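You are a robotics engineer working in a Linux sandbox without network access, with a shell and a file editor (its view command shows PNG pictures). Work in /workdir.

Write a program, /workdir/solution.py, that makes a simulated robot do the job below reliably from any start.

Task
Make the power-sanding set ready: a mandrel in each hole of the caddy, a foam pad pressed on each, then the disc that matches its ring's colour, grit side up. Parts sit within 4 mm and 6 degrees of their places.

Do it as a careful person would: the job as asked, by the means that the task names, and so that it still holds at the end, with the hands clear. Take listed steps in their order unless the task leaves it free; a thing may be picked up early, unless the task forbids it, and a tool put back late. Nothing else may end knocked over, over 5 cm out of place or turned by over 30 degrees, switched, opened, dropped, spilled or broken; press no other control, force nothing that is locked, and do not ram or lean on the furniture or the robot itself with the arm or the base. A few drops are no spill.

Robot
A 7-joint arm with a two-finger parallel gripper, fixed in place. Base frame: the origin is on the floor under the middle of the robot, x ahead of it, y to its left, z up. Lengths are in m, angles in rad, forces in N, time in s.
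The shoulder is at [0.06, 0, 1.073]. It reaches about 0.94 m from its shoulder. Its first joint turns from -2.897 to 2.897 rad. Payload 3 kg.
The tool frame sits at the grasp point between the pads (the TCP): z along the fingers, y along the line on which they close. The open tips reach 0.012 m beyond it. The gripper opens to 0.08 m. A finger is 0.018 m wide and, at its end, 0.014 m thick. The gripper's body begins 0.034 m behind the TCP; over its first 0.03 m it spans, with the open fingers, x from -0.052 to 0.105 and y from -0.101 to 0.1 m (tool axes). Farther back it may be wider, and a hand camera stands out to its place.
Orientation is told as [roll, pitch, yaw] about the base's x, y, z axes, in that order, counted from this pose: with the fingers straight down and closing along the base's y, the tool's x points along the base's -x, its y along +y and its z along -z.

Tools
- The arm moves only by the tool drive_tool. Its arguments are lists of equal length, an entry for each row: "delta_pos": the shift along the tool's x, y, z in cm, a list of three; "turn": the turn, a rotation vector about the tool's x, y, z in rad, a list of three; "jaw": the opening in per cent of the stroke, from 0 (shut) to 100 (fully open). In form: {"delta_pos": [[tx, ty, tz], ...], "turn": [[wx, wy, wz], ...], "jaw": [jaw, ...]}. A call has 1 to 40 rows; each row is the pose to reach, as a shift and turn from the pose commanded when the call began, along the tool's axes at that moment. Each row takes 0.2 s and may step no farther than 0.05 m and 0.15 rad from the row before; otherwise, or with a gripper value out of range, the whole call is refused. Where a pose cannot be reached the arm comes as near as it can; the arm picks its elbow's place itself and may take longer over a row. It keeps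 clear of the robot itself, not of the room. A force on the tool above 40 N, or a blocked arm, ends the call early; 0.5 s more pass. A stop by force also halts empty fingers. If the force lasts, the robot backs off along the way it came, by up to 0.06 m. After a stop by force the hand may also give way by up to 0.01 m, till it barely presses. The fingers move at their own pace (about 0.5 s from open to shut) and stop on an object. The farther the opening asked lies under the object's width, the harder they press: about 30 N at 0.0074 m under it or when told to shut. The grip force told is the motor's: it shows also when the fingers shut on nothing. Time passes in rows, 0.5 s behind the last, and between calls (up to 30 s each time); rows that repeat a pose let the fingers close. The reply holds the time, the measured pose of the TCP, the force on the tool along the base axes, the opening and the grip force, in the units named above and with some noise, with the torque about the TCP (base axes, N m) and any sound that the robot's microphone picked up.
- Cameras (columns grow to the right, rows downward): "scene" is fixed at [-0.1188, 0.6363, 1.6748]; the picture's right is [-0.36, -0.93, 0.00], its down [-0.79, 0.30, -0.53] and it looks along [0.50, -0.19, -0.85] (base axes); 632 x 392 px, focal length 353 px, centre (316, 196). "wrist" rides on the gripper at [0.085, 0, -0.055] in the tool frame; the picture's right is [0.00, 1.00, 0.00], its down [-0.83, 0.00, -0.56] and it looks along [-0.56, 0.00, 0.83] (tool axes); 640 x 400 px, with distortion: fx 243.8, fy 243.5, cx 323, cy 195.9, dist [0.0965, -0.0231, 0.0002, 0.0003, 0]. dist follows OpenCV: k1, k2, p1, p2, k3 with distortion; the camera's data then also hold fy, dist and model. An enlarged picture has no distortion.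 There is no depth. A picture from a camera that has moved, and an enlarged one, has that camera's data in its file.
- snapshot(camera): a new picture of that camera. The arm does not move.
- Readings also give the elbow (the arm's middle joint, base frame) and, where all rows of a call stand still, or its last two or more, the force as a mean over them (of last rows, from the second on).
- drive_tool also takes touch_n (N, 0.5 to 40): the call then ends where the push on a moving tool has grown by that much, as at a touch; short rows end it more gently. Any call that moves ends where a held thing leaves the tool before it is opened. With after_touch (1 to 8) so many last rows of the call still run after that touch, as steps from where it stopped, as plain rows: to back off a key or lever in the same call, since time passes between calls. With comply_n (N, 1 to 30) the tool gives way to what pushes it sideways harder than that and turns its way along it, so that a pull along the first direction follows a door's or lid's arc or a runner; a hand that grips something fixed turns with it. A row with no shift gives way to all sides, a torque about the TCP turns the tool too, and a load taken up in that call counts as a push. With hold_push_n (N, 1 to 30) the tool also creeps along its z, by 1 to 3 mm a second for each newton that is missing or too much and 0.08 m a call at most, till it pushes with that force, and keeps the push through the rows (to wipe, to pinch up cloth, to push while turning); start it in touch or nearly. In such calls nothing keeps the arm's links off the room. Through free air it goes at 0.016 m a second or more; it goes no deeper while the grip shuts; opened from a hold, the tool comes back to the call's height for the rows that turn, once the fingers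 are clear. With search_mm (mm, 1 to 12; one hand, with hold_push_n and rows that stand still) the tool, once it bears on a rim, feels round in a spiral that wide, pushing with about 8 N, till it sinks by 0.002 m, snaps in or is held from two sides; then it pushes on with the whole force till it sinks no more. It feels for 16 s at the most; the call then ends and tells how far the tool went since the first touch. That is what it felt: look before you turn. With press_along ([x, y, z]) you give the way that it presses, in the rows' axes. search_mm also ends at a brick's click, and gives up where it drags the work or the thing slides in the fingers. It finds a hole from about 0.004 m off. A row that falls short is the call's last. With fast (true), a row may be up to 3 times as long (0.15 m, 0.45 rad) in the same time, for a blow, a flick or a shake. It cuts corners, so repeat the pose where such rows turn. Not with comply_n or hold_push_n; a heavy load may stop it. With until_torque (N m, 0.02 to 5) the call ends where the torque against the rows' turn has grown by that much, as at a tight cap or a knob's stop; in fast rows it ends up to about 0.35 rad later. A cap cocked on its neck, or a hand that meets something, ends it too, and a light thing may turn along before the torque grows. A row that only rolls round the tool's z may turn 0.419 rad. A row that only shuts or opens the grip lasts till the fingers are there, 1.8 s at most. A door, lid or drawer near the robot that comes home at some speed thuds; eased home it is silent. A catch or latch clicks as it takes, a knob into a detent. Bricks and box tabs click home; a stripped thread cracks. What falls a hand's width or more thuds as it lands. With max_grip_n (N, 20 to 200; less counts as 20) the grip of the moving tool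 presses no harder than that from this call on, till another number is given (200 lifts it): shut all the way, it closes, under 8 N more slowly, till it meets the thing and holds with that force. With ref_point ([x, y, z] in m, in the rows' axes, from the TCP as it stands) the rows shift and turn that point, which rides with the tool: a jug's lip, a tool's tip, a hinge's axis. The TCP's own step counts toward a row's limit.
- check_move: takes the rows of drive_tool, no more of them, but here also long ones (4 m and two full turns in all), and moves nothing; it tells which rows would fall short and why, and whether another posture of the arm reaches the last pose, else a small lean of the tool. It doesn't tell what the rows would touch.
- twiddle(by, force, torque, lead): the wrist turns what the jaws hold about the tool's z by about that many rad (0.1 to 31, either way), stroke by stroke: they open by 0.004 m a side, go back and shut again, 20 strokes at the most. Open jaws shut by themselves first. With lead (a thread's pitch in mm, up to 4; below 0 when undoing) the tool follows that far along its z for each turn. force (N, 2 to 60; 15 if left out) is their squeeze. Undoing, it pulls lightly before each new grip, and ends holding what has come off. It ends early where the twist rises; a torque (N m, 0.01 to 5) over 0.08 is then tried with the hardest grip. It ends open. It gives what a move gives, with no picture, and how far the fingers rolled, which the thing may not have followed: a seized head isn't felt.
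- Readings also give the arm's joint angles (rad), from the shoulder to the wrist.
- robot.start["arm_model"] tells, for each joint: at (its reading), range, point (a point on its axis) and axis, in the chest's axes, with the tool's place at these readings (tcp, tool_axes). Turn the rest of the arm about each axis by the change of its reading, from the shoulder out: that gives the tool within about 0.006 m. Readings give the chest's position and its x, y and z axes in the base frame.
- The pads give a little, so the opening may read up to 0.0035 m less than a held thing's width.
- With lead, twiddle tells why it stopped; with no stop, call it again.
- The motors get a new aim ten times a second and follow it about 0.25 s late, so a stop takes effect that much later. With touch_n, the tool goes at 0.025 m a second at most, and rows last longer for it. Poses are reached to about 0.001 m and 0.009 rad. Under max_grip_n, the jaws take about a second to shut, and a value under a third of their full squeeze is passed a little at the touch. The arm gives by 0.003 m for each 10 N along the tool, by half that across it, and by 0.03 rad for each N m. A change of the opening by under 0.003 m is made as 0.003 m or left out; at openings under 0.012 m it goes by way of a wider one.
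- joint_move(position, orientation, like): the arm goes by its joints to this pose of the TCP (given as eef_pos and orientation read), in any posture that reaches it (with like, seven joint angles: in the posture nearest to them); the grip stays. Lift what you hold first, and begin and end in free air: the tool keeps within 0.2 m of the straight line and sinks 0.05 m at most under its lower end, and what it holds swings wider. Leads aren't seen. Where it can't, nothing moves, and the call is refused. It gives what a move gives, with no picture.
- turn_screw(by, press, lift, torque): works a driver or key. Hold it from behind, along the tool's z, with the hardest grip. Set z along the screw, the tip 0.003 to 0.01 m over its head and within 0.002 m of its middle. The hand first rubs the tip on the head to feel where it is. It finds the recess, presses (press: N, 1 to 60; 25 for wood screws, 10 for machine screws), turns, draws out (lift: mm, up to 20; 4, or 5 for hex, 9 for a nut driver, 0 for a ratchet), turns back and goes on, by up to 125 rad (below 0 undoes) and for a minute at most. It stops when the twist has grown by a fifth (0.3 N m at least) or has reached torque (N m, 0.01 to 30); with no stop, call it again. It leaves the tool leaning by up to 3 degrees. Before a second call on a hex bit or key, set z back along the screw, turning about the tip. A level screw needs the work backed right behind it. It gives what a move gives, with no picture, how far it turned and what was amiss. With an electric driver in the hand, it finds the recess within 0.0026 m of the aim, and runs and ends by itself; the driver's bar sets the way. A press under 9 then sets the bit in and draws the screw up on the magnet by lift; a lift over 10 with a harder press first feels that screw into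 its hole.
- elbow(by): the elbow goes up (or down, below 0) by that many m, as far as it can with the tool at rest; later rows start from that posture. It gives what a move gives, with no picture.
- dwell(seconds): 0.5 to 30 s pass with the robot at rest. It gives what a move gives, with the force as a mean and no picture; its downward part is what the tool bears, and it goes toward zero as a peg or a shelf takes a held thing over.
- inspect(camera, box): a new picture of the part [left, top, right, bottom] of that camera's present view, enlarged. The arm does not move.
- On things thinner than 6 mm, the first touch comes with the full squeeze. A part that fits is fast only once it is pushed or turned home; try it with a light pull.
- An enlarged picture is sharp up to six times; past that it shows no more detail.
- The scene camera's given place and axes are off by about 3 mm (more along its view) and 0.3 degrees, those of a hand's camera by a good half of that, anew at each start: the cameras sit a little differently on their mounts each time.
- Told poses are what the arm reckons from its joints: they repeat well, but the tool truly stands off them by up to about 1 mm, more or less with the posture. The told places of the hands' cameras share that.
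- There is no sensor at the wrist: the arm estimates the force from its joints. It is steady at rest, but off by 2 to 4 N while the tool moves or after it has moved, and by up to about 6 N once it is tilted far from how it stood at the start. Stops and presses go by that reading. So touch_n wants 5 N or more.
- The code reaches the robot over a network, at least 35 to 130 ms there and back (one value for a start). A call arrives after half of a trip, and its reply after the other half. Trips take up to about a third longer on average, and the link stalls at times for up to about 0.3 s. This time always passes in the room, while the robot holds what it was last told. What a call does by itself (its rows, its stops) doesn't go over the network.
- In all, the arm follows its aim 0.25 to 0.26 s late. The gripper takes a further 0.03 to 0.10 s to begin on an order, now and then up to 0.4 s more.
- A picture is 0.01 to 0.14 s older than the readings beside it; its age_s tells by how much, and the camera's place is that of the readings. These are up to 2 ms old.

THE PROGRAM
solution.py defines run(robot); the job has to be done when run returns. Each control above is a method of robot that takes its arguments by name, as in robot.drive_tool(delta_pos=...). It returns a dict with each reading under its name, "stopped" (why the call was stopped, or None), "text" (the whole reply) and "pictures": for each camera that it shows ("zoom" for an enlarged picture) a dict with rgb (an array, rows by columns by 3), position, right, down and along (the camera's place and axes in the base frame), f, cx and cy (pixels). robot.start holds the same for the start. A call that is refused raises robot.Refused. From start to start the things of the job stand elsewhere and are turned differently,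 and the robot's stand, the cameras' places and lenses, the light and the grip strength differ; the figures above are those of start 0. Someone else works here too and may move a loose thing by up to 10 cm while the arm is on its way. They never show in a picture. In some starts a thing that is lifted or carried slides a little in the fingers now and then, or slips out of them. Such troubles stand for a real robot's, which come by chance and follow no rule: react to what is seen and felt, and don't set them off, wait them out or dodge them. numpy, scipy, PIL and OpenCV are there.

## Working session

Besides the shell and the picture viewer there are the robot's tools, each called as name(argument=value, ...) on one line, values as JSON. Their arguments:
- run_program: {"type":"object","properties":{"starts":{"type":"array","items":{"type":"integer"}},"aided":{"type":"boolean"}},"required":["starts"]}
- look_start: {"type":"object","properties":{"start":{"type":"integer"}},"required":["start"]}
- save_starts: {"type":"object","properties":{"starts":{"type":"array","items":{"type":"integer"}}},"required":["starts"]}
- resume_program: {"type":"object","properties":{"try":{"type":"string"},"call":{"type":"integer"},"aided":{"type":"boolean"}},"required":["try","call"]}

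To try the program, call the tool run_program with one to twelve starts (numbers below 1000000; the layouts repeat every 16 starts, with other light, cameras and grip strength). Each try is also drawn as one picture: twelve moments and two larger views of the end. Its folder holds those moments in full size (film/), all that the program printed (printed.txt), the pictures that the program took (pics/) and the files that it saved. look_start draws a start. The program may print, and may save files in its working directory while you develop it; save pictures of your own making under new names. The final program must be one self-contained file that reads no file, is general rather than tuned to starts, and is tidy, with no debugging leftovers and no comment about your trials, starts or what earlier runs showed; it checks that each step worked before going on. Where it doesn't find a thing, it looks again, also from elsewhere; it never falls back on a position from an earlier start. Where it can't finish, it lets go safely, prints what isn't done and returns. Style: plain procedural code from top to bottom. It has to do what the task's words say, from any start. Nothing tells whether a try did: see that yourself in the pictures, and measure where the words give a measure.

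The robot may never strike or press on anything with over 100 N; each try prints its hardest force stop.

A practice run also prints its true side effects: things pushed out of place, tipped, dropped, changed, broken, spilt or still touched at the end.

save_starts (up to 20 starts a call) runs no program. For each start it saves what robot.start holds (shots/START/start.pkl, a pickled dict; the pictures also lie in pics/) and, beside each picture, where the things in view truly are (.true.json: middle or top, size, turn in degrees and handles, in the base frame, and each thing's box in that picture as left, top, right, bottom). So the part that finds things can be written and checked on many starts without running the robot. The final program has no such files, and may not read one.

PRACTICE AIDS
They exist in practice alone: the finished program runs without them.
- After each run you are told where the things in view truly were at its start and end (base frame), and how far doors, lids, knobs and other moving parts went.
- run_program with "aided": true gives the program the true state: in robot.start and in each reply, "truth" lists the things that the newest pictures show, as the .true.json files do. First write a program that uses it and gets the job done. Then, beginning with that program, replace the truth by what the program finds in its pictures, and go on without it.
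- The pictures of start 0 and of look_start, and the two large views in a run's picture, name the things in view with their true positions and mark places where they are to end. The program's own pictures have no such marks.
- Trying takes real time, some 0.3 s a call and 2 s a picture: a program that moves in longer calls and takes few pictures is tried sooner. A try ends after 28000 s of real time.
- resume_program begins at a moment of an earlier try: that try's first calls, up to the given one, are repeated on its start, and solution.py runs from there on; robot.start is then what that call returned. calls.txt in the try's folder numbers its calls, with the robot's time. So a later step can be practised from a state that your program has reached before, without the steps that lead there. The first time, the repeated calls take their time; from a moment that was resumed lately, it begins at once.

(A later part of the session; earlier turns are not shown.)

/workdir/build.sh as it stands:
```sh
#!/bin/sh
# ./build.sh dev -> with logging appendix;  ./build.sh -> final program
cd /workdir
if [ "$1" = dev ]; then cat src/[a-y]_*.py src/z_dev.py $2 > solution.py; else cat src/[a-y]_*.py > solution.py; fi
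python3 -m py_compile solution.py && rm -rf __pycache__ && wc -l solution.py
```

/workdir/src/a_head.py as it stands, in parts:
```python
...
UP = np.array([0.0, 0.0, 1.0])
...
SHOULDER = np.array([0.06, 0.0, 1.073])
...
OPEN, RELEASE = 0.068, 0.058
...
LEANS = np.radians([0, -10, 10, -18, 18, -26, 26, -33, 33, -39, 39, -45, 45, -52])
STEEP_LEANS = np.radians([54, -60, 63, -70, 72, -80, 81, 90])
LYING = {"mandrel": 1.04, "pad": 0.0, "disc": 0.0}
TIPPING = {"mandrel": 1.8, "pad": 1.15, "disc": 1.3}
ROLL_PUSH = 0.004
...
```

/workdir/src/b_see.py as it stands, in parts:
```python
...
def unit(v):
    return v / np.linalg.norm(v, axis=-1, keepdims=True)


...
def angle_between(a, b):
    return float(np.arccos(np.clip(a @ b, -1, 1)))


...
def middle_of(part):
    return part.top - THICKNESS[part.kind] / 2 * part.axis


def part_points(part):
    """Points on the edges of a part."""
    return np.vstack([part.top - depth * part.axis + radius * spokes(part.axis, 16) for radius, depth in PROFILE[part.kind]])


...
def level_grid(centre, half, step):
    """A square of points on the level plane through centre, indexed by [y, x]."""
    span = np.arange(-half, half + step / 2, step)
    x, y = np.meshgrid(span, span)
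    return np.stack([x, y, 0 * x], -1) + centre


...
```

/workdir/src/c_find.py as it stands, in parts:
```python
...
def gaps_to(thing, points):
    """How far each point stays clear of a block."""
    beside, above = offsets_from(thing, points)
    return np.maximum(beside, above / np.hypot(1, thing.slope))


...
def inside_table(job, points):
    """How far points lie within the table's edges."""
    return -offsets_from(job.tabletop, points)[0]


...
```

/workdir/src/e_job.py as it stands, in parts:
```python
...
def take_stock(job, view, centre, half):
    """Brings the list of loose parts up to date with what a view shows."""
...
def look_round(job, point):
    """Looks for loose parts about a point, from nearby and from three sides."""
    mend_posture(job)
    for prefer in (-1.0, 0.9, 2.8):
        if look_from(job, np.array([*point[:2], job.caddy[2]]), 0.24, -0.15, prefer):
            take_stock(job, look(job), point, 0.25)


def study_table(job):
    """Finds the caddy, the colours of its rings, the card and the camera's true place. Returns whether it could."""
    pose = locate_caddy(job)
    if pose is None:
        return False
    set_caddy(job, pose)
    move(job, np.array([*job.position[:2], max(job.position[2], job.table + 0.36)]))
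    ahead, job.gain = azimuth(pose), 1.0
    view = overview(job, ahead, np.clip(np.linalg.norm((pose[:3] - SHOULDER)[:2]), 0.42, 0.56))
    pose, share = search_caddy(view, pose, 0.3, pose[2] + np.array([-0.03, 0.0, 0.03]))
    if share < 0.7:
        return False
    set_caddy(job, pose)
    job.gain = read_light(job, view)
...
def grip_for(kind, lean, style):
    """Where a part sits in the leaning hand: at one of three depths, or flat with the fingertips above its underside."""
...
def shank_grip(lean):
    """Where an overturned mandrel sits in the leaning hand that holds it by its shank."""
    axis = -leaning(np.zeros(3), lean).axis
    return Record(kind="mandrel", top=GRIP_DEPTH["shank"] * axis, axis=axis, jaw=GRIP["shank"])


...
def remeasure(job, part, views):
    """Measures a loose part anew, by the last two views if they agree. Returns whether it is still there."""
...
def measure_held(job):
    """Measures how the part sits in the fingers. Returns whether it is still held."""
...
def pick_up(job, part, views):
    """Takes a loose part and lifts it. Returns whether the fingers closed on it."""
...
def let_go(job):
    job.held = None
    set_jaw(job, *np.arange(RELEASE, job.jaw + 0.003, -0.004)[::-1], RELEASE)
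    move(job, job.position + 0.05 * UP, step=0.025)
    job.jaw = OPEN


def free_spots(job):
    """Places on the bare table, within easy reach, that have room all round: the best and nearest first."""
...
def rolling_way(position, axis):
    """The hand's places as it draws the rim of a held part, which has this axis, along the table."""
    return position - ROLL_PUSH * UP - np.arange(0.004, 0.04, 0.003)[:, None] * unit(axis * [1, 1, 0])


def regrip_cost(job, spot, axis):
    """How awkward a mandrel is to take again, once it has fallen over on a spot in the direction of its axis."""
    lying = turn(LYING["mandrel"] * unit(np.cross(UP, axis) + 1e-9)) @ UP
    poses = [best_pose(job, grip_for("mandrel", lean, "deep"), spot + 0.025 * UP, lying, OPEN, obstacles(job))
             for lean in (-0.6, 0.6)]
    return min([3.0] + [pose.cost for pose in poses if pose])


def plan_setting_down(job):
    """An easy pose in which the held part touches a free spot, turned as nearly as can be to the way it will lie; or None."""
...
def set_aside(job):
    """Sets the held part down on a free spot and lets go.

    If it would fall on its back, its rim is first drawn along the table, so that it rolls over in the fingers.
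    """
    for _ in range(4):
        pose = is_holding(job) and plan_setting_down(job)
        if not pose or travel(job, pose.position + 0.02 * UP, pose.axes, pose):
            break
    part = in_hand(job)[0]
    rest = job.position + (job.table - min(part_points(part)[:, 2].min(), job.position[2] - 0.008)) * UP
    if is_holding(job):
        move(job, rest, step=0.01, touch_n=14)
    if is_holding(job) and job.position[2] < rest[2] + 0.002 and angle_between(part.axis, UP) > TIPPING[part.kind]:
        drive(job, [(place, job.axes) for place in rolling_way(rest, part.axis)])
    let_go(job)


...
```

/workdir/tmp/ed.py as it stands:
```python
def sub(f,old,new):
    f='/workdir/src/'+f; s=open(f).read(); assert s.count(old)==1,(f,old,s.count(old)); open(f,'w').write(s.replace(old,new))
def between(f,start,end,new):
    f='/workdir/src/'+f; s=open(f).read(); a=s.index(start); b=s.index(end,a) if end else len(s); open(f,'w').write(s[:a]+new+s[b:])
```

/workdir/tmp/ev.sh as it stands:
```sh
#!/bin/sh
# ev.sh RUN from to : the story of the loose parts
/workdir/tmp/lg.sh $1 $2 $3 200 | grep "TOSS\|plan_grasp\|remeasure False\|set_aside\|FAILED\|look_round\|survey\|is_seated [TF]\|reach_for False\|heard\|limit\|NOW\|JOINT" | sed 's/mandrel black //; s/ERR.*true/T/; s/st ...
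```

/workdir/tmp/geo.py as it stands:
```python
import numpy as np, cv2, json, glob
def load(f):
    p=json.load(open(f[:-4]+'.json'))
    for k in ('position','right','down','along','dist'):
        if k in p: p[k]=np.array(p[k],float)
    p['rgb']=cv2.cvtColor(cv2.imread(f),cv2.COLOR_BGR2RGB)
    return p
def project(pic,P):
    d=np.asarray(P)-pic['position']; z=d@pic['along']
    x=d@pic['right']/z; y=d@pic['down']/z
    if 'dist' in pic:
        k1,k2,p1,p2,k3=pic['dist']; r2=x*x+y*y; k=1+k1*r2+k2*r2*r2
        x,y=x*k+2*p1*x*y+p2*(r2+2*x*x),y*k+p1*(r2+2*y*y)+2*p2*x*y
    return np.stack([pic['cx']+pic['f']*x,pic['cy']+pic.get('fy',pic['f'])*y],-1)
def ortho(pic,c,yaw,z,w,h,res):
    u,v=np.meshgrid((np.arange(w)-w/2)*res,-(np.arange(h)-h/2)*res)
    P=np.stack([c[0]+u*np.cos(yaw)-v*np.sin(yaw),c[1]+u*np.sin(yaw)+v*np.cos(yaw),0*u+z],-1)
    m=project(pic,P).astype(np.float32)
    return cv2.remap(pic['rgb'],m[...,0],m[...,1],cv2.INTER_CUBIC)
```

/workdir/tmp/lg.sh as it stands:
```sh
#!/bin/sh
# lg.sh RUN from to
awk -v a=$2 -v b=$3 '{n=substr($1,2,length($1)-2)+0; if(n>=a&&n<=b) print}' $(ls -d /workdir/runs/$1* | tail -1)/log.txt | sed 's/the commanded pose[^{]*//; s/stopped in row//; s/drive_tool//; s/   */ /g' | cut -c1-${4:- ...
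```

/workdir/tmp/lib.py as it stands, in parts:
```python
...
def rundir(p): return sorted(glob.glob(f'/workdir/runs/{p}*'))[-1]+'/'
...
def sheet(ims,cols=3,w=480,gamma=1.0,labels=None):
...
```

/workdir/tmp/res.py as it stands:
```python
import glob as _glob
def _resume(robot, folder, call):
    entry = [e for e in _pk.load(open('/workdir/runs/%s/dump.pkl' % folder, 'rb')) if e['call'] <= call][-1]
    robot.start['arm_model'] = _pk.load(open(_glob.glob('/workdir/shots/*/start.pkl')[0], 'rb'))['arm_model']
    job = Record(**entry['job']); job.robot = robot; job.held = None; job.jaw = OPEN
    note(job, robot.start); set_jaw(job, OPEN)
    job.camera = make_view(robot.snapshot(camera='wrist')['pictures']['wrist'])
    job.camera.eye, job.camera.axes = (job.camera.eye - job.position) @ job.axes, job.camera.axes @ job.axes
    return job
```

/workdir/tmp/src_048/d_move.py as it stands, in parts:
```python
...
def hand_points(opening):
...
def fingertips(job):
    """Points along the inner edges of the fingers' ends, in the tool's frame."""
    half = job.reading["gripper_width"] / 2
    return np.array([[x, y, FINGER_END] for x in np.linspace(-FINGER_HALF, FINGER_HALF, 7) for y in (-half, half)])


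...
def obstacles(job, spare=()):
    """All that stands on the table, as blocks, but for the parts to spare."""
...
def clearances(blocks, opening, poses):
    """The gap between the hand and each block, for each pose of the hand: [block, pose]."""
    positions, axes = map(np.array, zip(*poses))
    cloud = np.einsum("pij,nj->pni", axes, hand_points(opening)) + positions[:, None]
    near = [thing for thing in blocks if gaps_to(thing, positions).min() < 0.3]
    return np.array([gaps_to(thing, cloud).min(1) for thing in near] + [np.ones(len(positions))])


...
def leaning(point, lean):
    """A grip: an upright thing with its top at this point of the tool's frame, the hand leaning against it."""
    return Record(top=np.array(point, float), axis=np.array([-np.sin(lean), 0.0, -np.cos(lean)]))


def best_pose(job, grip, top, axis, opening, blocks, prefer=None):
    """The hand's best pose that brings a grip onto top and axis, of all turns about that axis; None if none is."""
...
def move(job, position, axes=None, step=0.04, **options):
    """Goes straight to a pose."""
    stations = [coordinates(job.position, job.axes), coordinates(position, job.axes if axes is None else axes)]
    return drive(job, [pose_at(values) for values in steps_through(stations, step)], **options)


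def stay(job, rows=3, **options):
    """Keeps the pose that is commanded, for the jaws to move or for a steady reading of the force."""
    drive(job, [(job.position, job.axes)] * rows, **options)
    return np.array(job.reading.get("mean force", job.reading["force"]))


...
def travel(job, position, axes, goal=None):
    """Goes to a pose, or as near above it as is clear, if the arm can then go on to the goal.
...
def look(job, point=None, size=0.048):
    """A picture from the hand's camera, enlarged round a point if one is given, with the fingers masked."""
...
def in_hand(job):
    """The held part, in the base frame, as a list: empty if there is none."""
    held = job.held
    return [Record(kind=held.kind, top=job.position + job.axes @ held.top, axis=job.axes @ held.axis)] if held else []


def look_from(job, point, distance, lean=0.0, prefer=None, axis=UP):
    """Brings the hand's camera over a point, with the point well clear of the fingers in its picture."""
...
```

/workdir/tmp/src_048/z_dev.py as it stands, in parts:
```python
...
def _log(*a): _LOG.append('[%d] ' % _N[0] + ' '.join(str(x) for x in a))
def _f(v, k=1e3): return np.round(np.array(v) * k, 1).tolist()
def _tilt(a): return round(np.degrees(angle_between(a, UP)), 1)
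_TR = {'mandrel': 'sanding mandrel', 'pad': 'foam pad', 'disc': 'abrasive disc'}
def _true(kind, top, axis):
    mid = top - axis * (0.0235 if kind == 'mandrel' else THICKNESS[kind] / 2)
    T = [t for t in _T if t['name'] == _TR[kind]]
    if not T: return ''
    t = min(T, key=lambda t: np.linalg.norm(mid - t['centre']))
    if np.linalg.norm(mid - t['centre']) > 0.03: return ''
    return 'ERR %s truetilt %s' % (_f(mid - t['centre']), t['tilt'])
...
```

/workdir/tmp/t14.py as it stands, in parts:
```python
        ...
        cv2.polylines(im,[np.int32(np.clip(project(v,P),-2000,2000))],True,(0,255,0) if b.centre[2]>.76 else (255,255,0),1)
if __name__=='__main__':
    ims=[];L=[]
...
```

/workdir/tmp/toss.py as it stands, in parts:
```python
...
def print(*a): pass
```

View /workdir/tmp/a.png

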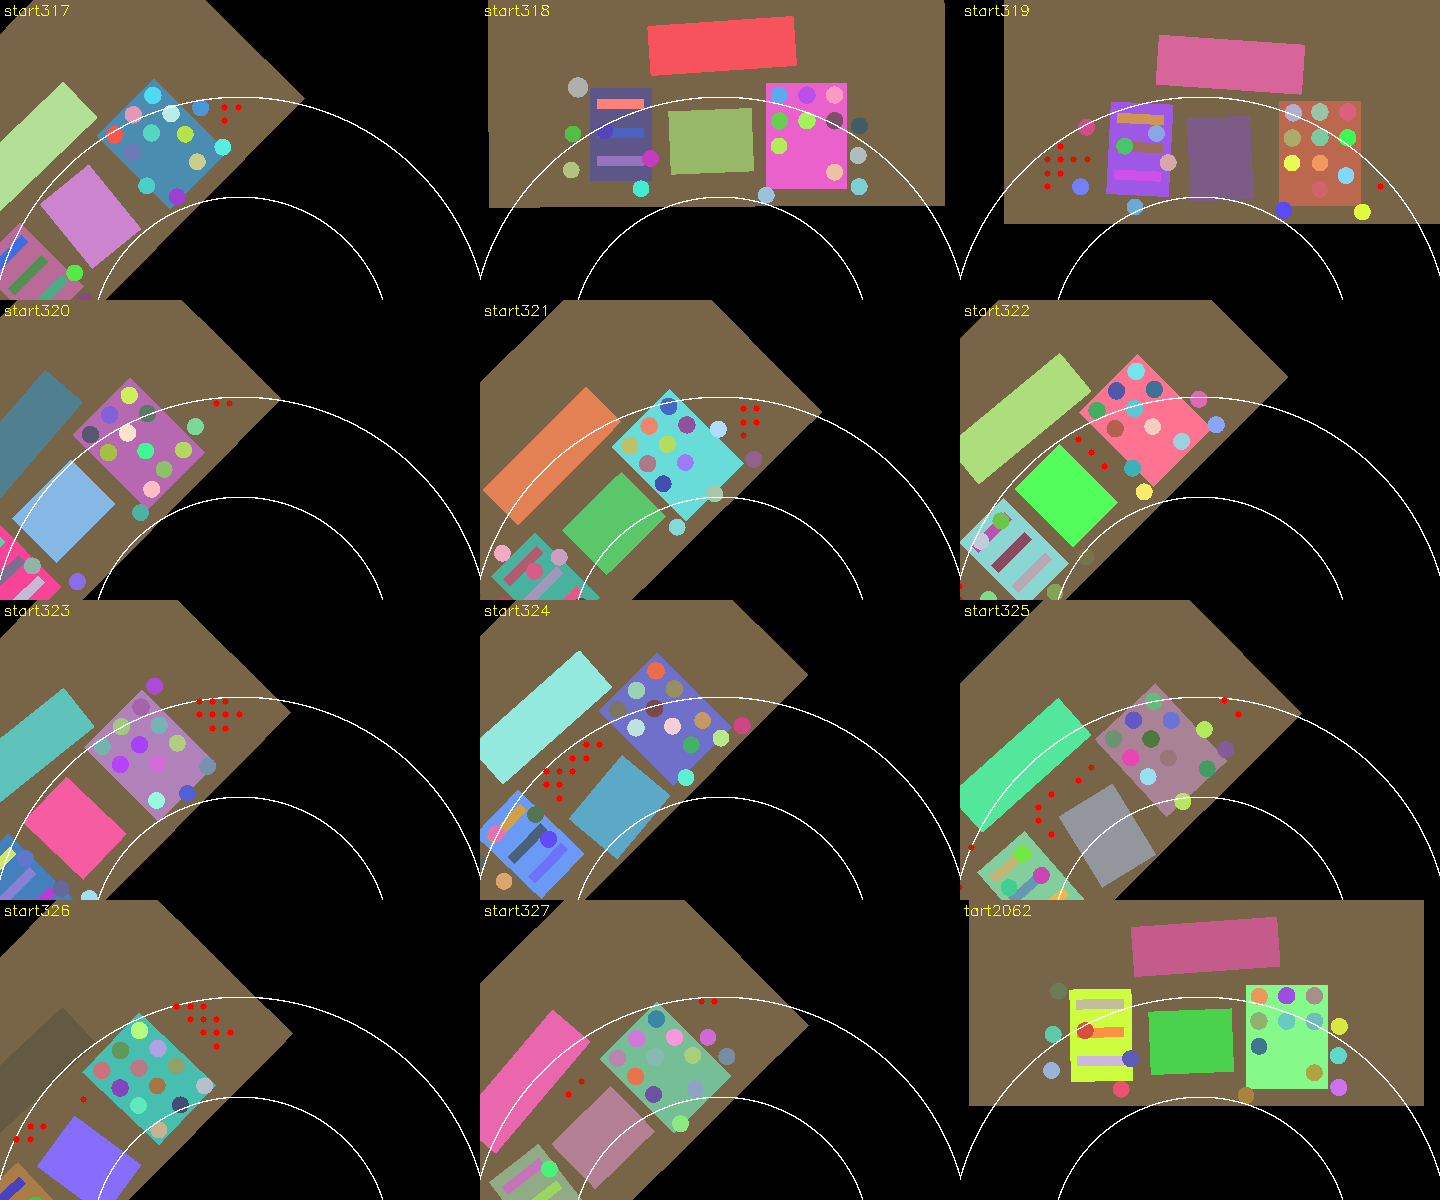

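```bash
cd /workdir/tmp; cat > e20.py <<'E'
from ed import *
between('e_job.py','def free_spots(job):','def rolling_way(', '''def free_spots(job):
    """Places on the bare table, within easy reach, that have room all round, each with its cost, the cheapest first."""
    points = level_grid(np.array([*job.caddy[:2], job.table]), 0.7, 0.01).reshape(-1, 3)
    points = points[np.abs(np.linalg.norm((points - SHOULDER)[:, :2], axis=1) - 0.61) < 0.19]
    room = np.min([gaps_to(thing, points - UP) for thing in [*obstacles(job)[1:], *job.walls]]
                  + [inside_table(job, points) - 0.015], axis=0)
    costs = np.exp((0.035 - room) / 0.012) + 0.6 * np.linalg.norm(points - job.position, axis=1)
    spots = []
    for index in sorted(np.flatnonzero(room > 0.03), key=lambda index: costs[index]):
        if len(spots) < 40 and all(np.linalg.norm(points[index] - other) > 0.035 for other, _ in spots):
            spots.append((points[index], costs[index]))
    return spots


''')
between('e_job.py','def plan_setting_down(job):','def set_aside(job):', '''def plan_setting_down(job):
    """An easy pose in which the held part touches a free spot, turned as nearly as can be to the way it will lie; or None."""
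    kind, points, options = job.held.kind, part_points(job.held), []
    for lean in np.radians(np.arange(-64, 45, 4)):
        grip = leaning(points.mean(0), lean)
        floor = (np.vstack([points, fingertips(job)]) @ grip.axis).min()
        grip.top += (floor - grip.top @ grip.axis) * grip.axis
        tilt = angle_between(grip.axis, job.held.axis)
        grip.overturned = tilt > TIPPING[kind]
        if (hand_points(RELEASE) @ grip.axis).min() > floor - 0.002:
            options.append((grip, 2.5 * abs(tilt - LYING[kind]) + 5 * grip.overturned))
    best = None
    for (grip, misfit), (spot, toll) in sorted(product(options, free_spots(job)), key=lambda pair: pair[0][1] + pair[1][1]):
        if best and best.cost < misfit + toll + 0.5:
            break
        for prefer in (1.6, -1.2):
            pose = best_pose(job, grip, spot + 0.001 * UP, UP, RELEASE, obstacles(job), prefer)
            if pose is None or pose.gap < ROLL_PUSH * grip.overturned:
                continue
            axis = pose.axes @ job.held.axis
            way = [(place, pose.axes) for place in rolling_way(pose.position, axis)]
            if grip.overturned and clearances(obstacles(job)[1:], RELEASE, way).min() < 0.01:
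                continue
            pose.cost += misfit + toll + (regrip_cost(job, spot, axis) if kind == "mandrel" else 0)
            if best is None or pose.cost < best.cost:
                best = pose
    return best


''')
E
python3 e20.py; cat > t50.py <<'E'
from lib import *
for d in sorted(glob.glob('/workdir/runs/046*'))[1:]+sorted(glob.glob('/workdir/runs/055_start2062')):
    E=pickle.load(open(d+'/dump.pkl','rb')); e=[e for e in E if e['who']=='measure_held'][0]; j=Record(**e['job']); j.sought=None; j.reading=e['reading']
    if not hasattr(j,'walls'): j.walls=[]
    out=[]
    for L,shank in [(33,1),(10,1),(-52,1),(72,0)]:
        g=shank_grip(np.radians(L)) if shank else grip_for('mandrel',np.radians(L),'deep')
        j.held=Record(kind='mandrel',colour='black',top=g.top,axis=g.axis); t=time.process_time(); j.reading={'gripper_width':.005 if shank else .036}
        p=plan_setting_down(j)
        out.append('None' if p is None else '%3.0f c%4.1f d%.2f %2.0fs'%(np.degrees(angle_between(p.axes@g.axis,UP)),p.cost,np.linalg.norm(p.position-j.position),time.process_time()-t))
    print(d[-4:],len(free_spots(j)),' | '.join(out))
E
python3 t50.py
```

```text
t317 40 103 c 5.3 d0.94  6s | 134 c 9.5 d0.95 10s | 100 c 2.9 d0.96  1s |  60 c 1.1 d0.97  2s
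t318 40  99 c 5.5 d0.31  6s | 170 c10.7 d0.98 33s | 100 c 4.6 d0.94  2s |  68 c 1.3 d0.30  4s
t319 40 103 c 4.5 d0.61  6s | 150 c 9.9 d0.65 21s | 100 c 2.7 d0.67  1s |  60 c 0.7 d0.66  2s
t320 37  99 c 5.3 d0.32  7s | 142 c 9.8 d0.68 17s | 100 c 2.9 d0.73  1s |  60 c 1.1 d0.65  2s
t321 40  99 c 3.2 d0.35  6s | 114 c 9.1 d0.35 11s | 100 c 2.8 d0.35  2s |  60 c 0.8 d0.34  1s
t322 40 103 c 4.4 d0.33  7s | 114 c 9.8 d0.33 18s | 100 c 4.1 d0.33  2s |  68 c 1.3 d0.35  9s
t323 40 103 c 3.5 d0.86  8s | 130 c 9.3 d0.88 11s | 100 c 2.8 d0.89  1s |  60 c 1.0 d0.88  1s
t324 40 103 c 3.5 d0.27  7s | 114 c 9.2 d0.31 12s | 100 c 2.7 d0.32  3s |  60 c 0.7 d0.26  1s
t325 40  99 c 3.7 d0.32  6s | 114 c 9.6 d0.32 16s | 100 c 3.3 d0.32  2s |  60 c 0.8 d0.26  1s
t326 40  99 c 2.5 d0.26  2s | 110 c 8.1 d0.26  2s | 100 c 2.7 d0.26  1s |  60 c 0.9 d0.27  1s
t327 40 103 c 5.3 d0.33  6s | 158 c 9.9 d0.31 22s | 100 c 3.0 d0.32  3s |  60 c 0.6 d0.29  1s
2062 40  99 c 5.5 d0.74  7s | 154 c10.2 d0.72 22s | 100 c 3.0 d0.72  1s |  60 c 1.0 d0.72  1s
```

```bash
cd /workdir; grep -n "def free_spots" -A 12 src/e_job.py | head -20; cat > tmp/x2.py <<'E'

def _run(robot):
    job = _resume(robot, '055_start2062', 146)
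    for want in (128, 122, 116, 110, 104, 98):
        part = min((p for p in job.loose if p.kind == 'mandrel'), key=lambda p: p.axis[2])
        look_from(job, middle_of(part), 0.19)
        views = [look(job, middle_of(part), 0.055)]
        remeasure(job, part, views)
        if part.axis[2] > -0.9: break
        if not pick_up(job, part, views): break
        measure_held(job)
        LYING['mandrel'], TIPPING['mandrel'] = np.radians(want), 3.0
        globals()['regrip_cost'] = lambda *a: 0
        pose = plan_setting_down(job)
        _log('WANT', want, 'planned', _tilt(pose.axes @ job.held.axis), _f(pose.position))
        travel(job, pose.position + 0.02 * UP, pose.axes, pose)
        move(job, pose.position - 0.001 * UP, step=0.01, touch_n=14)
        look(job)
        _log('WANT held', _true('mandrel', in_hand(job)[0].top, in_hand(job)[0].axis))
        here = job.position.copy()
        let_go(job)
        look_from(job, np.array([*here[:2], job.caddy[2]]), 0.24)
        take_stock(job, look(job), here, 0.15)
        _log('WANT after', [(t['tilt'], _f(t['centre'])) for t in _T if t['name'] == _TR['mandrel'] and np.linalg.norm(np.array(t['centre']) - here) < 0.08])
def _judge(): return ''
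E
./build.sh dev "tmp/res.py tmp/x2.py"
```

```text
380:def free_spots(job):
381-    """Places on the bare table, within easy reach, that have room all round, each with its cost, the cheapest first."""
382-    points = level_grid(np.array([*job.caddy[:2], job.table]), 0.7, 0.01).reshape(-1, 3)
383-    points = points[np.abs(np.linalg.norm((points - SHOULDER)[:, :2], axis=1) - 0.61) < 0.19]
384-    room = np.min([gaps_to(thing, points - UP) for thing in [*obstacles(job)[1:], *job.walls]]
385-                  + [inside_table(job, points) - 0.015], axis=0)
386-    costs = np.exp((0.035 - room) / 0.012) + 0.6 * np.linalg.norm(points - job.position, axis=1)
387-    spots = []
388-    for index in sorted(np.flatnonzero(room > 0.03), key=lambda index: costs[index]):
389-        if len(spots) < 40 and all(np.linalg.norm(points[index] - other) > 0.035 for other, _ in spots):
390-            spots.append((points[index], costs[index]))
391-    return spots
392-
1887 solution.py
```

resume_program(try="055_start2062", call=146, aided=true)

```text
start 2062: the program ran to its end; ended at 351 s after 91 calls; force stops 0; side effects: none; picture: runs/056_start2062/film.png
truly, at the start (base frame, m): mandrel caddy middle [0.676, 0.028, 0.758], turned -88.0 degrees; sanding mandrel middle [0.589, 0.447, 0.763], turned 105.0 degrees; foam pad middle [0.515, -0.137, 0.752], turned -41.0 degrees; abrasive disc middle [0.81, -0.258, 0.76], turned -90.0 degrees; sanding mandrel middle [0.622, 0.211, 0.772], turned -4.0 degrees; foam pad middle [0.539, -0.415, 0.746], turned 106.0 degrees; abrasive disc middle [0.734, -0.176, 0.76], turned -90.0 degrees; sanding mandrel middle [0.702, 0.345, 0.772], turned -90.0 degrees; foam pad middle [0.582, -0.34, 0.755], turned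 -90.0 degrees; abrasive disc middle [0.81, -0.34, 0.76], turned -90.0 degrees; sanding mandrel middle [0.533, 0.238, 0.763], turned -126.0 degrees; foam pad middle [0.658, -0.176, 0.755], turned -90.0 degrees; abrasive disc middle [0.734, -0.34, 0.76], turned -90.0 degrees; sanding mandrel middle [0.697, 0.442, 0.763], turned -127.0 degrees; foam pad middle [0.721, -0.416, 0.746], turned -76.0 degrees; abrasive disc middle [0.734, -0.258, 0.76], turned -90.0 degrees
truly, at the end (base frame, m): mandrel caddy middle [0.676, 0.028, 0.758], turned -88.0 degrees; sanding mandrel middle [0.589, 0.447, 0.763], turned 105.0 degrees; foam pad middle [0.515, -0.137, 0.752], turned -41.0 degrees; abrasive disc middle [0.81, -0.258, 0.76], turned -90.0 degrees; sanding mandrel middle [0.727, 0.11, 0.776], turned -18.0 degrees; foam pad middle [0.539, -0.415, 0.746], turned 106.0 degrees; abrasive disc middle [0.734, -0.176, 0.76], turned -90.0 degrees; sanding mandrel middle [0.702, 0.345, 0.772], turned -90.0 degrees; foam pad middle [0.582, -0.34, 0.755], turned -90.0 degrees; abrasive disc middle [0.81, -0.34, 0.76], turned -90.0 degrees; sanding mandrel middle [0.634, 0.473, 0.763], turned 112.0 degrees; foam pad middle [0.658, -0.176, 0.755], turned -90.0 degrees; abrasive disc middle [0.734, -0.34, 0.76], turned -90.0 degrees; sanding mandrel middle [0.697, 0.442, 0.763], turned -127.0 degrees; foam pad middle [0.721, -0.416, 0.746], turned -76.0 degrees; abrasive disc middle [0.734, -0.258, 0.76], turned -90.0 degrees
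```

```bash
cd /workdir; grep "WANT\|plan_grasp\|STOP\|Error" runs/056_start2062/log.txt | cut -c1-200
```

```text
[5] plan_grasp mandrel black at [513.6, 260.8, 739.4] tilt 179.7 -> lean -147 yaw 72 gap 6.2 stretch 0.428 cost 16.36
[18] WANT 128 planned 127.0 [573.3, 543.8, 783.9]
[23] WANT held ERR [0.5, -1.2, -0.7] truetilt 128
[29] WANT after [(180, [596.0, 576.0, 763.0])]
[33] plan_grasp mandrel black at [597.0, 576.1, 739.6] tilt 179.2 -> lean 135 yaw 189 gap 4.1 stretch 0.617 cost 19.99
[46] WANT 122 planned 123.0 [584.8, 541.7, 782.6]
[51] WANT held ERR [-0.3, -1.2, -1.8] truetilt 124
[56] WANT after [(180, [607.0, 585.0, 763.0])]
[59] plan_grasp mandrel black at [607.6, 584.3, 739.5] tilt 179.5 -> lean -147 yaw 61 gap -0.5 stretch 0.680 cost 18.80
[72] WANT 116 planned 115.0 [543.9, 525.5, 779.4]
[77] WANT held ERR [-0.1, -0.6, -0.6] truetilt 115
[82] WANT after [(180, [598.0, 528.0, 763.0])]
[85] plan_grasp mandrel black at [599.5, 527.7, 739.5] tilt 179.5 -> lean -162 yaw -5 gap 3.8 stretch 0.619 cost 18.91
```

```bash
cd /workdir; tmp/lg.sh 056_start2062 83 100; grep -h "set_aside" -A12 runs/055_start2069/log.txt runs/055_start2042/log.txt | grep "set_aside\|plan_grasp" | cut -c1-170; grep -h "ERR" runs/04[68]*/log.txt runs/055*/log.txt | grep remeasure | grep black | grep -o "truetilt [0-9]*" | sort | uniq -c | sort -k3 -n | tr '\n' ' '
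```

```text
[85] remeasure True black 1 views share 0.80 at [599.5, 527.7, 739.5] tilt 179.5 ERR [1.3, -0.2, -0.0] truetilt 180
[85] plan_grasp mandrel black at [599.5, 527.7, 739.5] tilt 179.5 -> lean -162 yaw -5 gap 3.8 stretch 0.619 cost 18.91
[89] remeasure True black 2 views share 0.80 at [598.6, 527.2, 739.4] tilt 179.6 ERR [0.7, -0.6, -0.1] truetilt 180
[91] remeasure False black 3 views share 0.27 at [598.6, 527.2, 739.4] tilt 179.6 
[91] reach_for False share 0.27 q [1.3, 1.0, -0.6, 1.5, 0.8, 0.6, -0.4]
[91] stacks [1, 0, 0, 0, 0, 0]
[91] end: clock 351.3 cpu 27
[91] RESULT 
[304] set_aside at [809.6, -44.1, 823.2]
[317] plan_grasp mandrel black at [811.5, -62.6, 766.0] tilt 60.0 -> lean 72 yaw -61 gap 6.9 stretch 0.633 cost 11.11
[337] set_aside at [788.3, 48.1, 818.9]
[351] plan_grasp mandrel black at [786.9, 52.7, 766.3] tilt 59.5 -> lean 39 yaw 122 gap 10.2 stretch 0.628 cost 1.47
[167] set_aside at [-18.0, 700.2, 818.4]
[182] plan_grasp mandrel black at [-1.4, 720.0, 766.6] tilt 60.3 -> lean -39 yaw 116 gap 9.5 stretch 0.690 cost 1.36
[217] plan_grasp mandrel black at [47.4, 762.4, 766.4] tilt 59.7 -> lean 54 yaw 38 gap 11.9 stretch 0.688 cost 9.57
[234] set_aside at [-55.7, 657.6, 818.4]
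[249] plan_grasp mandrel black at [-58.3, 654.9, 766.4] tilt 59.4 -> lean 18 yaw 118 gap 10.2 stretch 0.549 cost 0.60
[251] plan_grasp mandrel black at [-58.3, 654.9, 766.4] tilt 59.4 -> lean 18 yaw 118 gap 10.2 stretch 0.549 cost 0.55
    455 truetilt 0       3 truetilt 25       3 truetilt 47       1 truetilt 55       3 truetilt 56       3 truetilt 59     120 truetilt 60       3 truetilt 67       6 truetilt 68       9 truetilt 72       3 truetilt 90       3 truetilt 93       3 truetilt 98       3 truetilt 162       3 truetilt 168      99 truetilt 180 
```

```bash
cd /workdir/tmp; python3 - <<'E'
from lib import *
d=rundir('056_start2062'); fs=sorted(glob.glob(d+'pics/*.png'))[-6:]
sheet([load(f)['rgb'] for f in fs],3,400,.7,[os.path.basename(f) for f in fs])
E
```

```text
(no output)
```

View /workdir/tmp/a.png

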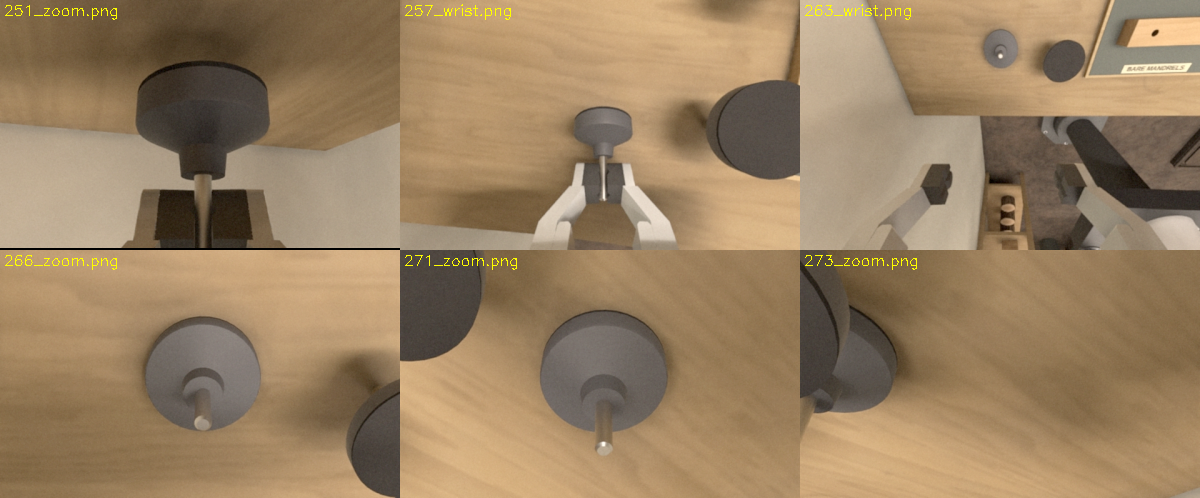

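```bash
cd /workdir; python3 - <<'E'
s=open('tmp/x2.py').read()
s=s.replace("(128, 122, 116, 110, 104, 98)","(108, 103, 103, 99, 99, 95, 95)")
s=s.replace("""        if part.axis[2] > -0.9: break
        if not pick_up(job, part, views): break
""","""        if part.axis[2] > -0.9: break
        if not pick_up(job, part, views):
            look_round(job, part.top); continue
""")
s=s.replace("LYING['mandrel'], TIPPING['mandrel'] = np.radians(want), 3.0","LYING['mandrel'], TIPPING['mandrel'] = np.radians(want), np.radians(want + 2.1)")
open('tmp/x2.py','w').write(s)
E
./build.sh dev "tmp/res.py tmp/x2.py"
```

```text
1888 solution.py
```

resume_program(try="055_start2062", call=146, aided=true)

```text
start 2062: the program ran to its end; ended at 261 s after 32 calls; force stops 0; side effects: none; picture: runs/057_start2062/film.png
truly, at the start (base frame, m): mandrel caddy middle [0.676, 0.028, 0.758], turned -88.0 degrees; sanding mandrel middle [0.589, 0.447, 0.763], turned 105.0 degrees; foam pad middle [0.515, -0.137, 0.752], turned -41.0 degrees; abrasive disc middle [0.81, -0.258, 0.76], turned -90.0 degrees; sanding mandrel middle [0.622, 0.211, 0.772], turned -4.0 degrees; foam pad middle [0.539, -0.415, 0.746], turned 106.0 degrees; abrasive disc middle [0.734, -0.176, 0.76], turned -90.0 degrees; sanding mandrel middle [0.702, 0.345, 0.772], turned -90.0 degrees; foam pad middle [0.582, -0.34, 0.755], turned -90.0 degrees; abrasive disc middle [0.81, -0.34, 0.76], turned -90.0 degrees; sanding mandrel middle [0.533, 0.238, 0.763], turned -126.0 degrees; foam pad middle [0.658, -0.176, 0.755], turned -90.0 degrees; abrasive disc middle [0.734, -0.34, 0.76], turned -90.0 degrees; sanding mandrel middle [0.697, 0.442, 0.763], turned -127.0 degrees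; foam pad middle [0.721, -0.416, 0.746], turned -76.0 degrees; abrasive disc middle [0.734, -0.258, 0.76], turned -90.0 degrees
truly, at the end (base frame, m): mandrel caddy middle [0.676, 0.028, 0.758], turned -88.0 degrees; sanding mandrel middle [0.589, 0.447, 0.763], turned 105.0 degrees; foam pad middle [0.515, -0.137, 0.752], turned -41.0 degrees; abrasive disc middle [0.81, -0.258, 0.76], turned -90.0 degrees; sanding mandrel middle [0.727, 0.11, 0.776], turned -18.0 degrees; foam pad middle [0.539, -0.415, 0.746], turned 106.0 degrees; sanding mandrel middle [0.702, 0.345, 0.772], turned -90.0 degrees; foam pad middle [0.582, -0.34, 0.755], turned -90.0 degrees; abrasive disc middle [0.81, -0.34, 0.76], turned -90.0 degrees; sanding mandrel middle [0.549, 0.529, 0.765], turned 89.0 degrees; sanding mandrel middle [0.697, 0.442, 0.763], turned -127.0 degrees; sanding mandrel middle [0.747, 0.41, 0.758], turned 135.0 degrees; pads and discs board middle [0.69, -0.258, 0.749], turned -90.0 degrees
```

```bash
cd /workdir; grep "WANT\|plan_grasp\|STOP\|Error" runs/057_start2062/log.txt | cut -c1-200
```

```text
[5] plan_grasp mandrel black at [513.9, 261.0, 739.3] tilt 179.8 -> lean -147 yaw 71 gap 6.1 stretch 0.428 cost 16.35
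[18] WANT 108 planned 107.0 [542.5, 528.2, 775.4]
[23] WANT held ERR [-0.4, -0.1, -0.9] truetilt 108
[28] WANT after [(90, [549.0, 529.0, 765.0])]
```

```bash
cd /workdir/tmp; cat > e21.py <<'E'
from ed import *
between('e_job.py','def rolling_way(','def regrip_cost(', '''def rolling_way(job, position, axis):
    """The hand's places as it rolls a held part, which has this axis, over its rim on the table."""
    end = position - 0.04 * unit(axis * [1, 1, 0])
    end[2] = min(end[2], job.table + 0.024)
    return np.linspace(position, end, 13)[1:] - ROLL_PUSH * UP


''')
sub('e_job.py','''            if pose is None or pose.gap < ROLL_PUSH * grip.overturned:
                continue
''','''            if pose is None:
                continue
''')
sub('e_job.py','rolling_way(pose.position, axis)]','rolling_way(job, pose.position, axis)]')
sub('e_job.py','clearances(obstacles(job)[1:], RELEASE, way).min() < 0.01:','clearances(obstacles(job), RELEASE, way).min() < 0.002:')
sub('e_job.py','rolling_way(rest, part.axis)','rolling_way(job, rest, part.axis)')
sub('e_job.py','+ 5 * grip.overturned','+ 1.5 * grip.overturned')
E
python3 e21.py; cd ..; cat > tmp/x2.py <<'E'

def _run(robot):
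    job = _resume(robot, '055_start2062', 146)
    leans = list(LEANS); steep = list(STEEP_LEANS)
    for want in (135, 150, 125):
        part = min((p for p in job.loose if p.kind == 'mandrel'), key=lambda p: p.axis[2])
        look_from(job, middle_of(part), 0.19)
        views = [look(job, middle_of(part), 0.055)]
        remeasure(job, part, views)
        if part.axis[2] > -0.9: break
        globals().update(LEANS=np.radians([0, 10]), STEEP_LEANS=[])
        if not pick_up(job, part, views):
            look_round(job, part.top); continue
        measure_held(job)
        LYING['mandrel'] = np.radians(want)
        globals()['regrip_cost'] = lambda *a: 0
        pose = plan_setting_down(job)
        _log('WANT', want, 'planned', _tilt(pose.axes @ job.held.axis), _f(pose.position))
        lg = let_go
        def _lg(job):
            _log('WANT force', stay(job), job.position); look(job)
            _log('WANT held', [(t['tilt'], _f(t['centre'])) for t in _T if t['name'] == _TR['mandrel'] and np.linalg.norm(np.array(t['centre']) - job.position) < 0.05])
            lg(job)
        globals()['let_go'] = _lg
        set_aside(job)
        globals()['let_go'] = lg
        here = job.position.copy()
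        look_from(job, np.array([*here[:2], job.caddy[2]]), 0.24)
        take_stock(job, look(job), here, 0.15)
        _log('WANT after', [(t['tilt'], _f(t['centre'])) for t in _T if t['name'] == _TR['mandrel'] and np.linalg.norm(np.array(t['centre']) - here) < 0.1])
def _judge(): return ''
E
./build.sh dev "tmp/res.py tmp/x2.py"
```

```text
1895 solution.py
```

resume_program(try="055_start2062", call=146, aided=true)

```text
start 2062: the program ran to its end; ended at 252 s after 33 calls; force stops 0; side effects: none; picture: runs/058_start2062/film.png
truly, at the start (base frame, m): mandrel caddy middle [0.676, 0.028, 0.758], turned -88.0 degrees; sanding mandrel middle [0.589, 0.447, 0.763], turned 105.0 degrees; foam pad middle [0.515, -0.137, 0.752], turned -41.0 degrees; abrasive disc middle [0.81, -0.258, 0.76], turned -90.0 degrees; sanding mandrel middle [0.622, 0.211, 0.772], turned -4.0 degrees; foam pad middle [0.539, -0.415, 0.746], turned 106.0 degrees; abrasive disc middle [0.734, -0.176, 0.76], turned -90.0 degrees; sanding mandrel middle [0.702, 0.345, 0.772], turned -90.0 degrees; foam pad middle [0.582, -0.34, 0.755], turned -90.0 degrees; abrasive disc middle [0.81, -0.34, 0.76], turned -90.0 degrees; sanding mandrel middle [0.533, 0.238, 0.763], turned -126.0 degrees; foam pad middle [0.658, -0.176, 0.755], turned -90.0 degrees; abrasive disc middle [0.734, -0.34, 0.76], turned -90.0 degrees; sanding mandrel middle [0.697, 0.442, 0.763], turned -127.0 degrees; foam pad middle [0.721, -0.416, 0.746], turned -76.0 degrees; abrasive disc middle [0.734, -0.258, 0.76], turned -90.0 degrees
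truly, at the end (base frame, m): mandrel caddy middle [0.676, 0.028, 0.758], turned -88.0 degrees; sanding mandrel middle [0.589, 0.447, 0.763], turned 105.0 degrees; foam pad middle [0.515, -0.137, 0.752], turned -41.0 degrees; abrasive disc middle [0.81, -0.258, 0.76], turned -90.0 degrees; sanding mandrel middle [0.727, 0.11, 0.776], turned -18.0 degrees; foam pad middle [0.539, -0.415, 0.746], turned 106.0 degrees; sanding mandrel middle [0.702, 0.345, 0.772], turned -90.0 degrees; abrasive disc middle [0.81, -0.34, 0.76], turned -90.0 degrees; sanding mandrel middle [0.697, 0.442, 0.763], turned -127.0 degrees; sanding mandrel middle [0.747, 0.41, 0.758], turned 135.0 degrees; pads and discs board middle [0.69, -0.258, 0.749], turned -90.0 degrees
```

```bash
cd /workdir; grep "WANT\|plan_grasp\|STOP\|Error" runs/058_start2062/log.txt | cut -c1-200
```

```text
[5] plan_grasp mandrel black at [514.1, 261.0, 739.5] tilt 179.4 -> lean -170 yaw 157 gap 19.9 stretch 0.474 cost 19.28
[18] WANT 135 planned 134.0 [547.9, 528.2, 785.7]
[23] WANT force [-1.42 -0.1   1.5 ] [0.5058 0.5287 0.7592]
[24] WANT held [(86, [522.0, 529.0, 764.0])]
[29] WANT after [(60, [513.0, 530.0, 754.0])]
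```

```bash
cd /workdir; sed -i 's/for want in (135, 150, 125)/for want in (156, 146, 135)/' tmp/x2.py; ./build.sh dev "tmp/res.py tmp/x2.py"
```

```text
1895 solution.py
```

resume_program(try="055_start2062", call=146, aided=true)

```text
start 2062: the program ran to its end; ended at 299 s after 61 calls; force stops 0; side effects: none; picture: runs/059_start2062/film.png
truly, at the start (base frame, m): mandrel caddy middle [0.676, 0.028, 0.758], turned -88.0 degrees; sanding mandrel middle [0.589, 0.447, 0.763], turned 105.0 degrees; foam pad middle [0.515, -0.137, 0.752], turned -41.0 degrees; abrasive disc middle [0.81, -0.258, 0.76], turned -90.0 degrees; sanding mandrel middle [0.622, 0.211, 0.772], turned -4.0 degrees; foam pad middle [0.539, -0.415, 0.746], turned 106.0 degrees; abrasive disc middle [0.734, -0.176, 0.76], turned -90.0 degrees; sanding mandrel middle [0.702, 0.345, 0.772], turned -90.0 degrees; foam pad middle [0.582, -0.34, 0.755], turned -90.0 degrees; abrasive disc middle [0.81, -0.34, 0.76], turned -90.0 degrees; sanding mandrel middle [0.533, 0.238, 0.763], turned -126.0 degrees; foam pad middle [0.658, -0.176, 0.755], turned -90.0 degrees; abrasive disc middle [0.734, -0.34, 0.76], turned -90.0 degrees; sanding mandrel middle [0.697, 0.442, 0.763], turned -127.0 degrees; foam pad middle [0.721, -0.416, 0.746], turned -76.0 degrees; abrasive disc middle [0.734, -0.258, 0.76], turned -90.0 degrees
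truly, at the end (base frame, m): mandrel caddy middle [0.676, 0.028, 0.758], turned -88.0 degrees; sanding mandrel middle [0.589, 0.447, 0.763], turned 105.0 degrees; foam pad middle [0.515, -0.137, 0.752], turned -41.0 degrees; abrasive disc middle [0.81, -0.258, 0.76], turned -90.0 degrees; sanding mandrel middle [0.727, 0.11, 0.776], turned -18.0 degrees; foam pad middle [0.539, -0.415, 0.746], turned 106.0 degrees; sanding mandrel middle [0.702, 0.345, 0.772], turned -90.0 degrees; abrasive disc middle [0.81, -0.34, 0.76], turned -90.0 degrees; sanding mandrel middle [0.515, 0.529, 0.754], turned -58.0 degrees; sanding mandrel middle [0.697, 0.442, 0.763], turned -127.0 degrees; sanding mandrel middle [0.747, 0.41, 0.758], turned 135.0 degrees; abrasive disc middle [0.81, -0.176, 0.76], turned -90.0 degrees; pads and discs board middle [0.69, -0.258, 0.749], turned -90.0 degrees
```

```bash
cd /workdir; grep "WANT\|plan_grasp\|STOP\|Error" runs/059_start2062/log.txt | cut -c1-200
```

```text
[5] plan_grasp mandrel black at [514.0, 261.1, 739.5] tilt 179.5 -> lean -170 yaw 155 gap 19.6 stretch 0.474 cost 19.28
[18] WANT 156 planned 154.0 [554.3, 528.2, 787.0]
[22]   STOP drive_tool stopped in row 11: the held thing left the tool; the commanded pose is now the measured one {} [0.5205, 0.5275, 0.7632] 0.0015
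[23] WANT force [-0.03 -0.39 -0.42] [0.5206 0.5275 0.7631]
[24] WANT held [(180, [570.0, 531.0, 763.0])]
[29] WANT after [(180, [570.0, 531.0, 763.0])]
[32] plan_grasp mandrel black at [570.9, 530.1, 739.4] tilt 179.7 -> lean -170 yaw 13 gap 9.3 stretch 0.624 cost 19.38
[45] WANT 146 planned 146.0 [551.6, 528.2, 787.1]
[51] WANT force [-1.35 -0.13  0.08] [0.5108 0.528  0.7595]
[52] WANT held [(90, [527.0, 528.0, 765.0])]
[57] WANT after [(60, [515.0, 529.0, 754.0])]
```

```bash
cd /workdir; grep -H "plan_grasp.*None" runs/04[68]*/log.txt runs/055*/log.txt | sed 's/runs.//; s/.log.txt//; s/plan_grasp mandrel black//' | awk '{k=$1; sub(/:.*/,"",k); key=k substr($3,1,3) substr($4,1,2); if(!(key in s)){s[key]=1; print}}'; tmp/ev.sh 055_start2096 60 900 120 | grep -v "is_seated" | head -50
```

```text
048_start332:[740]  at [260.2, 537.3, 747.3] tilt 179.4 -> None
055_start2021:[211]  at [201.5, 492.4, 772.2] tilt 59.8 -> None
055_start2062:[77]  at [735.0, 398.5, 773.0] tilt 47.3 -> None
055_start2062:[321]  at [585.3, 579.9, 765.8] tilt 59.9 -> None
055_start2062:[406]  at [755.0, 345.9, 772.4] tilt 59.5 -> None
055_start2062:[943]  at [650.4, -596.1, 739.5] tilt 179.5 -> None
055_start2096:[180]  at [159.3, 662.1, 773.7] tilt 53.4 -> None
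055_start2096:[231]  at [456.8, 760.2, 766.1] tilt 59.7 -> None
055_start2096:[619]  at [849.7, 26.5, 739.7] tilt 179.5 -> None
055_start2096:[629]  at [456.8, 759.9, 766.1] tilt 59.8 -> None
055_start2096:[708]  at [850.0, 26.7, 739.7] tilt 179.5 -> None
[78] pg at [177, 797, 786] tilt 0.4 -> lean -10 yaw 166 gap 15.5 cost 0.39
[112] pg at [306, 618, 795] tilt 0.1 -> lean 0 yaw 104 gap 8.9 cost 0.27
[125] TOSS [228, 643, 844]
[142] lr [4, 6, 6]
[146] pg at [100, 710, 786] tilt 0.9 -> lean 0 yaw 131 gap 8.5 cost 0.36
[159] TOSS [144, 632, 837]
[176] lr [5, 7, 6]
[180] pg at [159, 662, 773] tilt 53.4 -> None
[180] reach_for False 0.84
[184] pg at [396, 823, 786] tilt 0.7 -> lean -39 yaw 172 gap 6.5 cost 2.15
[187] pg at [396, 822, 787] tilt 8.6 -> lean -33 yaw 157 gap 4.6 cost 2.24
[192] pg at [396, 823, 786] tilt 3.2 -> lean -33 yaw 181 gap 5.6 cost 2.56
[197] pg at [396, 823, 786] tilt 1.6 -> lean -39 yaw 173 gap 3.9 cost 2.45
[211] TOSS [410, 736, 841]
[227] lr [5, 7, 6]
[231] pg at [456, 760, 766] tilt 59.7 -> None
[231] reach_for False 0.84
[235] pg at [257, 489, 786] tilt 0.2 -> lean 0 yaw 149 gap 23.6 cost 0.22
[249] TOSS [243, 537, 830]
[265] lr [6, 7, 6]
[269] pg at [179, 617, 747] tilt 179.9 -> lean -154 yaw 32 gap 0.4 cost 20.70
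[283] seat FAILED holding True at [178, 619, 807]
[290] set_aside at [805, 32, 832]
[300] lr [6, 7, 6]
[305] pg at [776, 62, 739] tilt 179.4 -> lean -147 yaw -16 gap 7.2 cost 16.64
[318] seat FAILED holding True at [778, 62, 799]
[324] set_aside at [805, 28, 832]
[334] lr [7, 7, 6]
[339] pg at [106, 674, 747] tilt 162.1 -> lean -162 yaw 52 gap 7.7 cost 18.41
[352] seat FAILED holding True at [96, 683, 805]
[356] set_aside at [68, 711, 831]
[365] lr [6, 7, 6]
[369] rm False black 1  0.58 at [194, 610, 785] tilt 66.8 
[375] pg at [775, 62, 742] tilt 172.5 -> lean -147 yaw 38 gap 2.1 cost 17.95
[388] seat FAILED holding True at [777, 63, 800]
[392] set_aside at [804, 94, 825]
[401] lr [5, 7, 6]
[406] pg at [801, 90, 739] tilt 179.4 -> lean 154 yaw 67 gap 1.7 cost 23.21
[420] seat FAILED holding True at [802, 90, 799]
[424] set_aside at [787, 126, 825]
[434] lr [5, 7, 6]
[438] pg at [788, 125, 739] tilt 179.7 -> lean -154 yaw -80 gap 10.2 cost 17.39
[453] seat FAILED holding True at [788, 124, 799]
[455] travel FAILED to [787, 186, 802] at [787, 127, 854]
[457] set_aside at [787, 127, 904]
[466] lr [5, 7, 6]
[470] pg at [792, 132, 739] tilt 179.8 -> lean -154 yaw -65 gap 10.4 cost 17.37
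[484] seat FAILED holding True at [792, 131, 799]
[488] set_aside at [826, 110, 826]
[498] lr [5, 7, 6]
```

```bash
cd /workdir/tmp; cat > t52.py <<'E'
from lib import *
CASES=[('055_start2021',211),('055_start2062',77),('055_start2062',321),('055_start2062',406),('055_start2096',180),('055_start2096',231),('055_start2062',943),('055_start2096',619)]
def case(run,call):
    d=rundir(run); E=pickle.load(open(d+'dump.pkl','rb'))
    line=[l for l in open(d+'log.txt') if l.startswith('[%d] plan_grasp'%call)][0]; at=np.array(eval(line[line.index('at ')+3:line.index(' tilt')]))/1e3
    e=[e for e in E if e['call']>call][0]; j=Record(**e['job']); j.reading=e['reading']
    return j,min(j.loose,key=lambda p:np.linalg.norm(p.top-at))
def draw(j,p,name):
    S=.001; N=360
    im=np.zeros((N,N,3),np.uint8)
    g=np.stack(np.meshgrid(p.top[0]+(N/2-np.arange(N))*S,p.top[1]+(N/2-np.arange(N))*S,indexing='ij'),-1); P=np.dstack([g,np.full(g.shape[:2],j.table)])
    im[inside_table(j,P)>0]=(120,100,70)
    for o in obstacles(j,[p])[1:]+j.walls:
        im[gaps_to(o,P-UP)<=0]=np.clip(60+2500*(o.centre[2]-j.table),0,255)
    px=lambda q:(int(N/2-(q[1]-p.top[1])/S),int(N/2-(q[0]-p.top[0])/S))
    for q in part_points(p): cv2.circle(im,px(q),1,(255,0,0),-1)
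    cv2.line(im,px(p.top),px(p.top+unit((SHOULDER-p.top)*[1,1,0])*.15),(0,255,0))
    cv2.putText(im,name+' r %.2f'%np.linalg.norm((p.top-SHOULDER)[:2]),(3,15),0,.5,(255,255,0),1)
    return im
if __name__=='__main__':
    sheet([draw(*case(*c),str(c[1])) for c in CASES],4,330)
E
python3 t52.py
```

```text
(no output)
```

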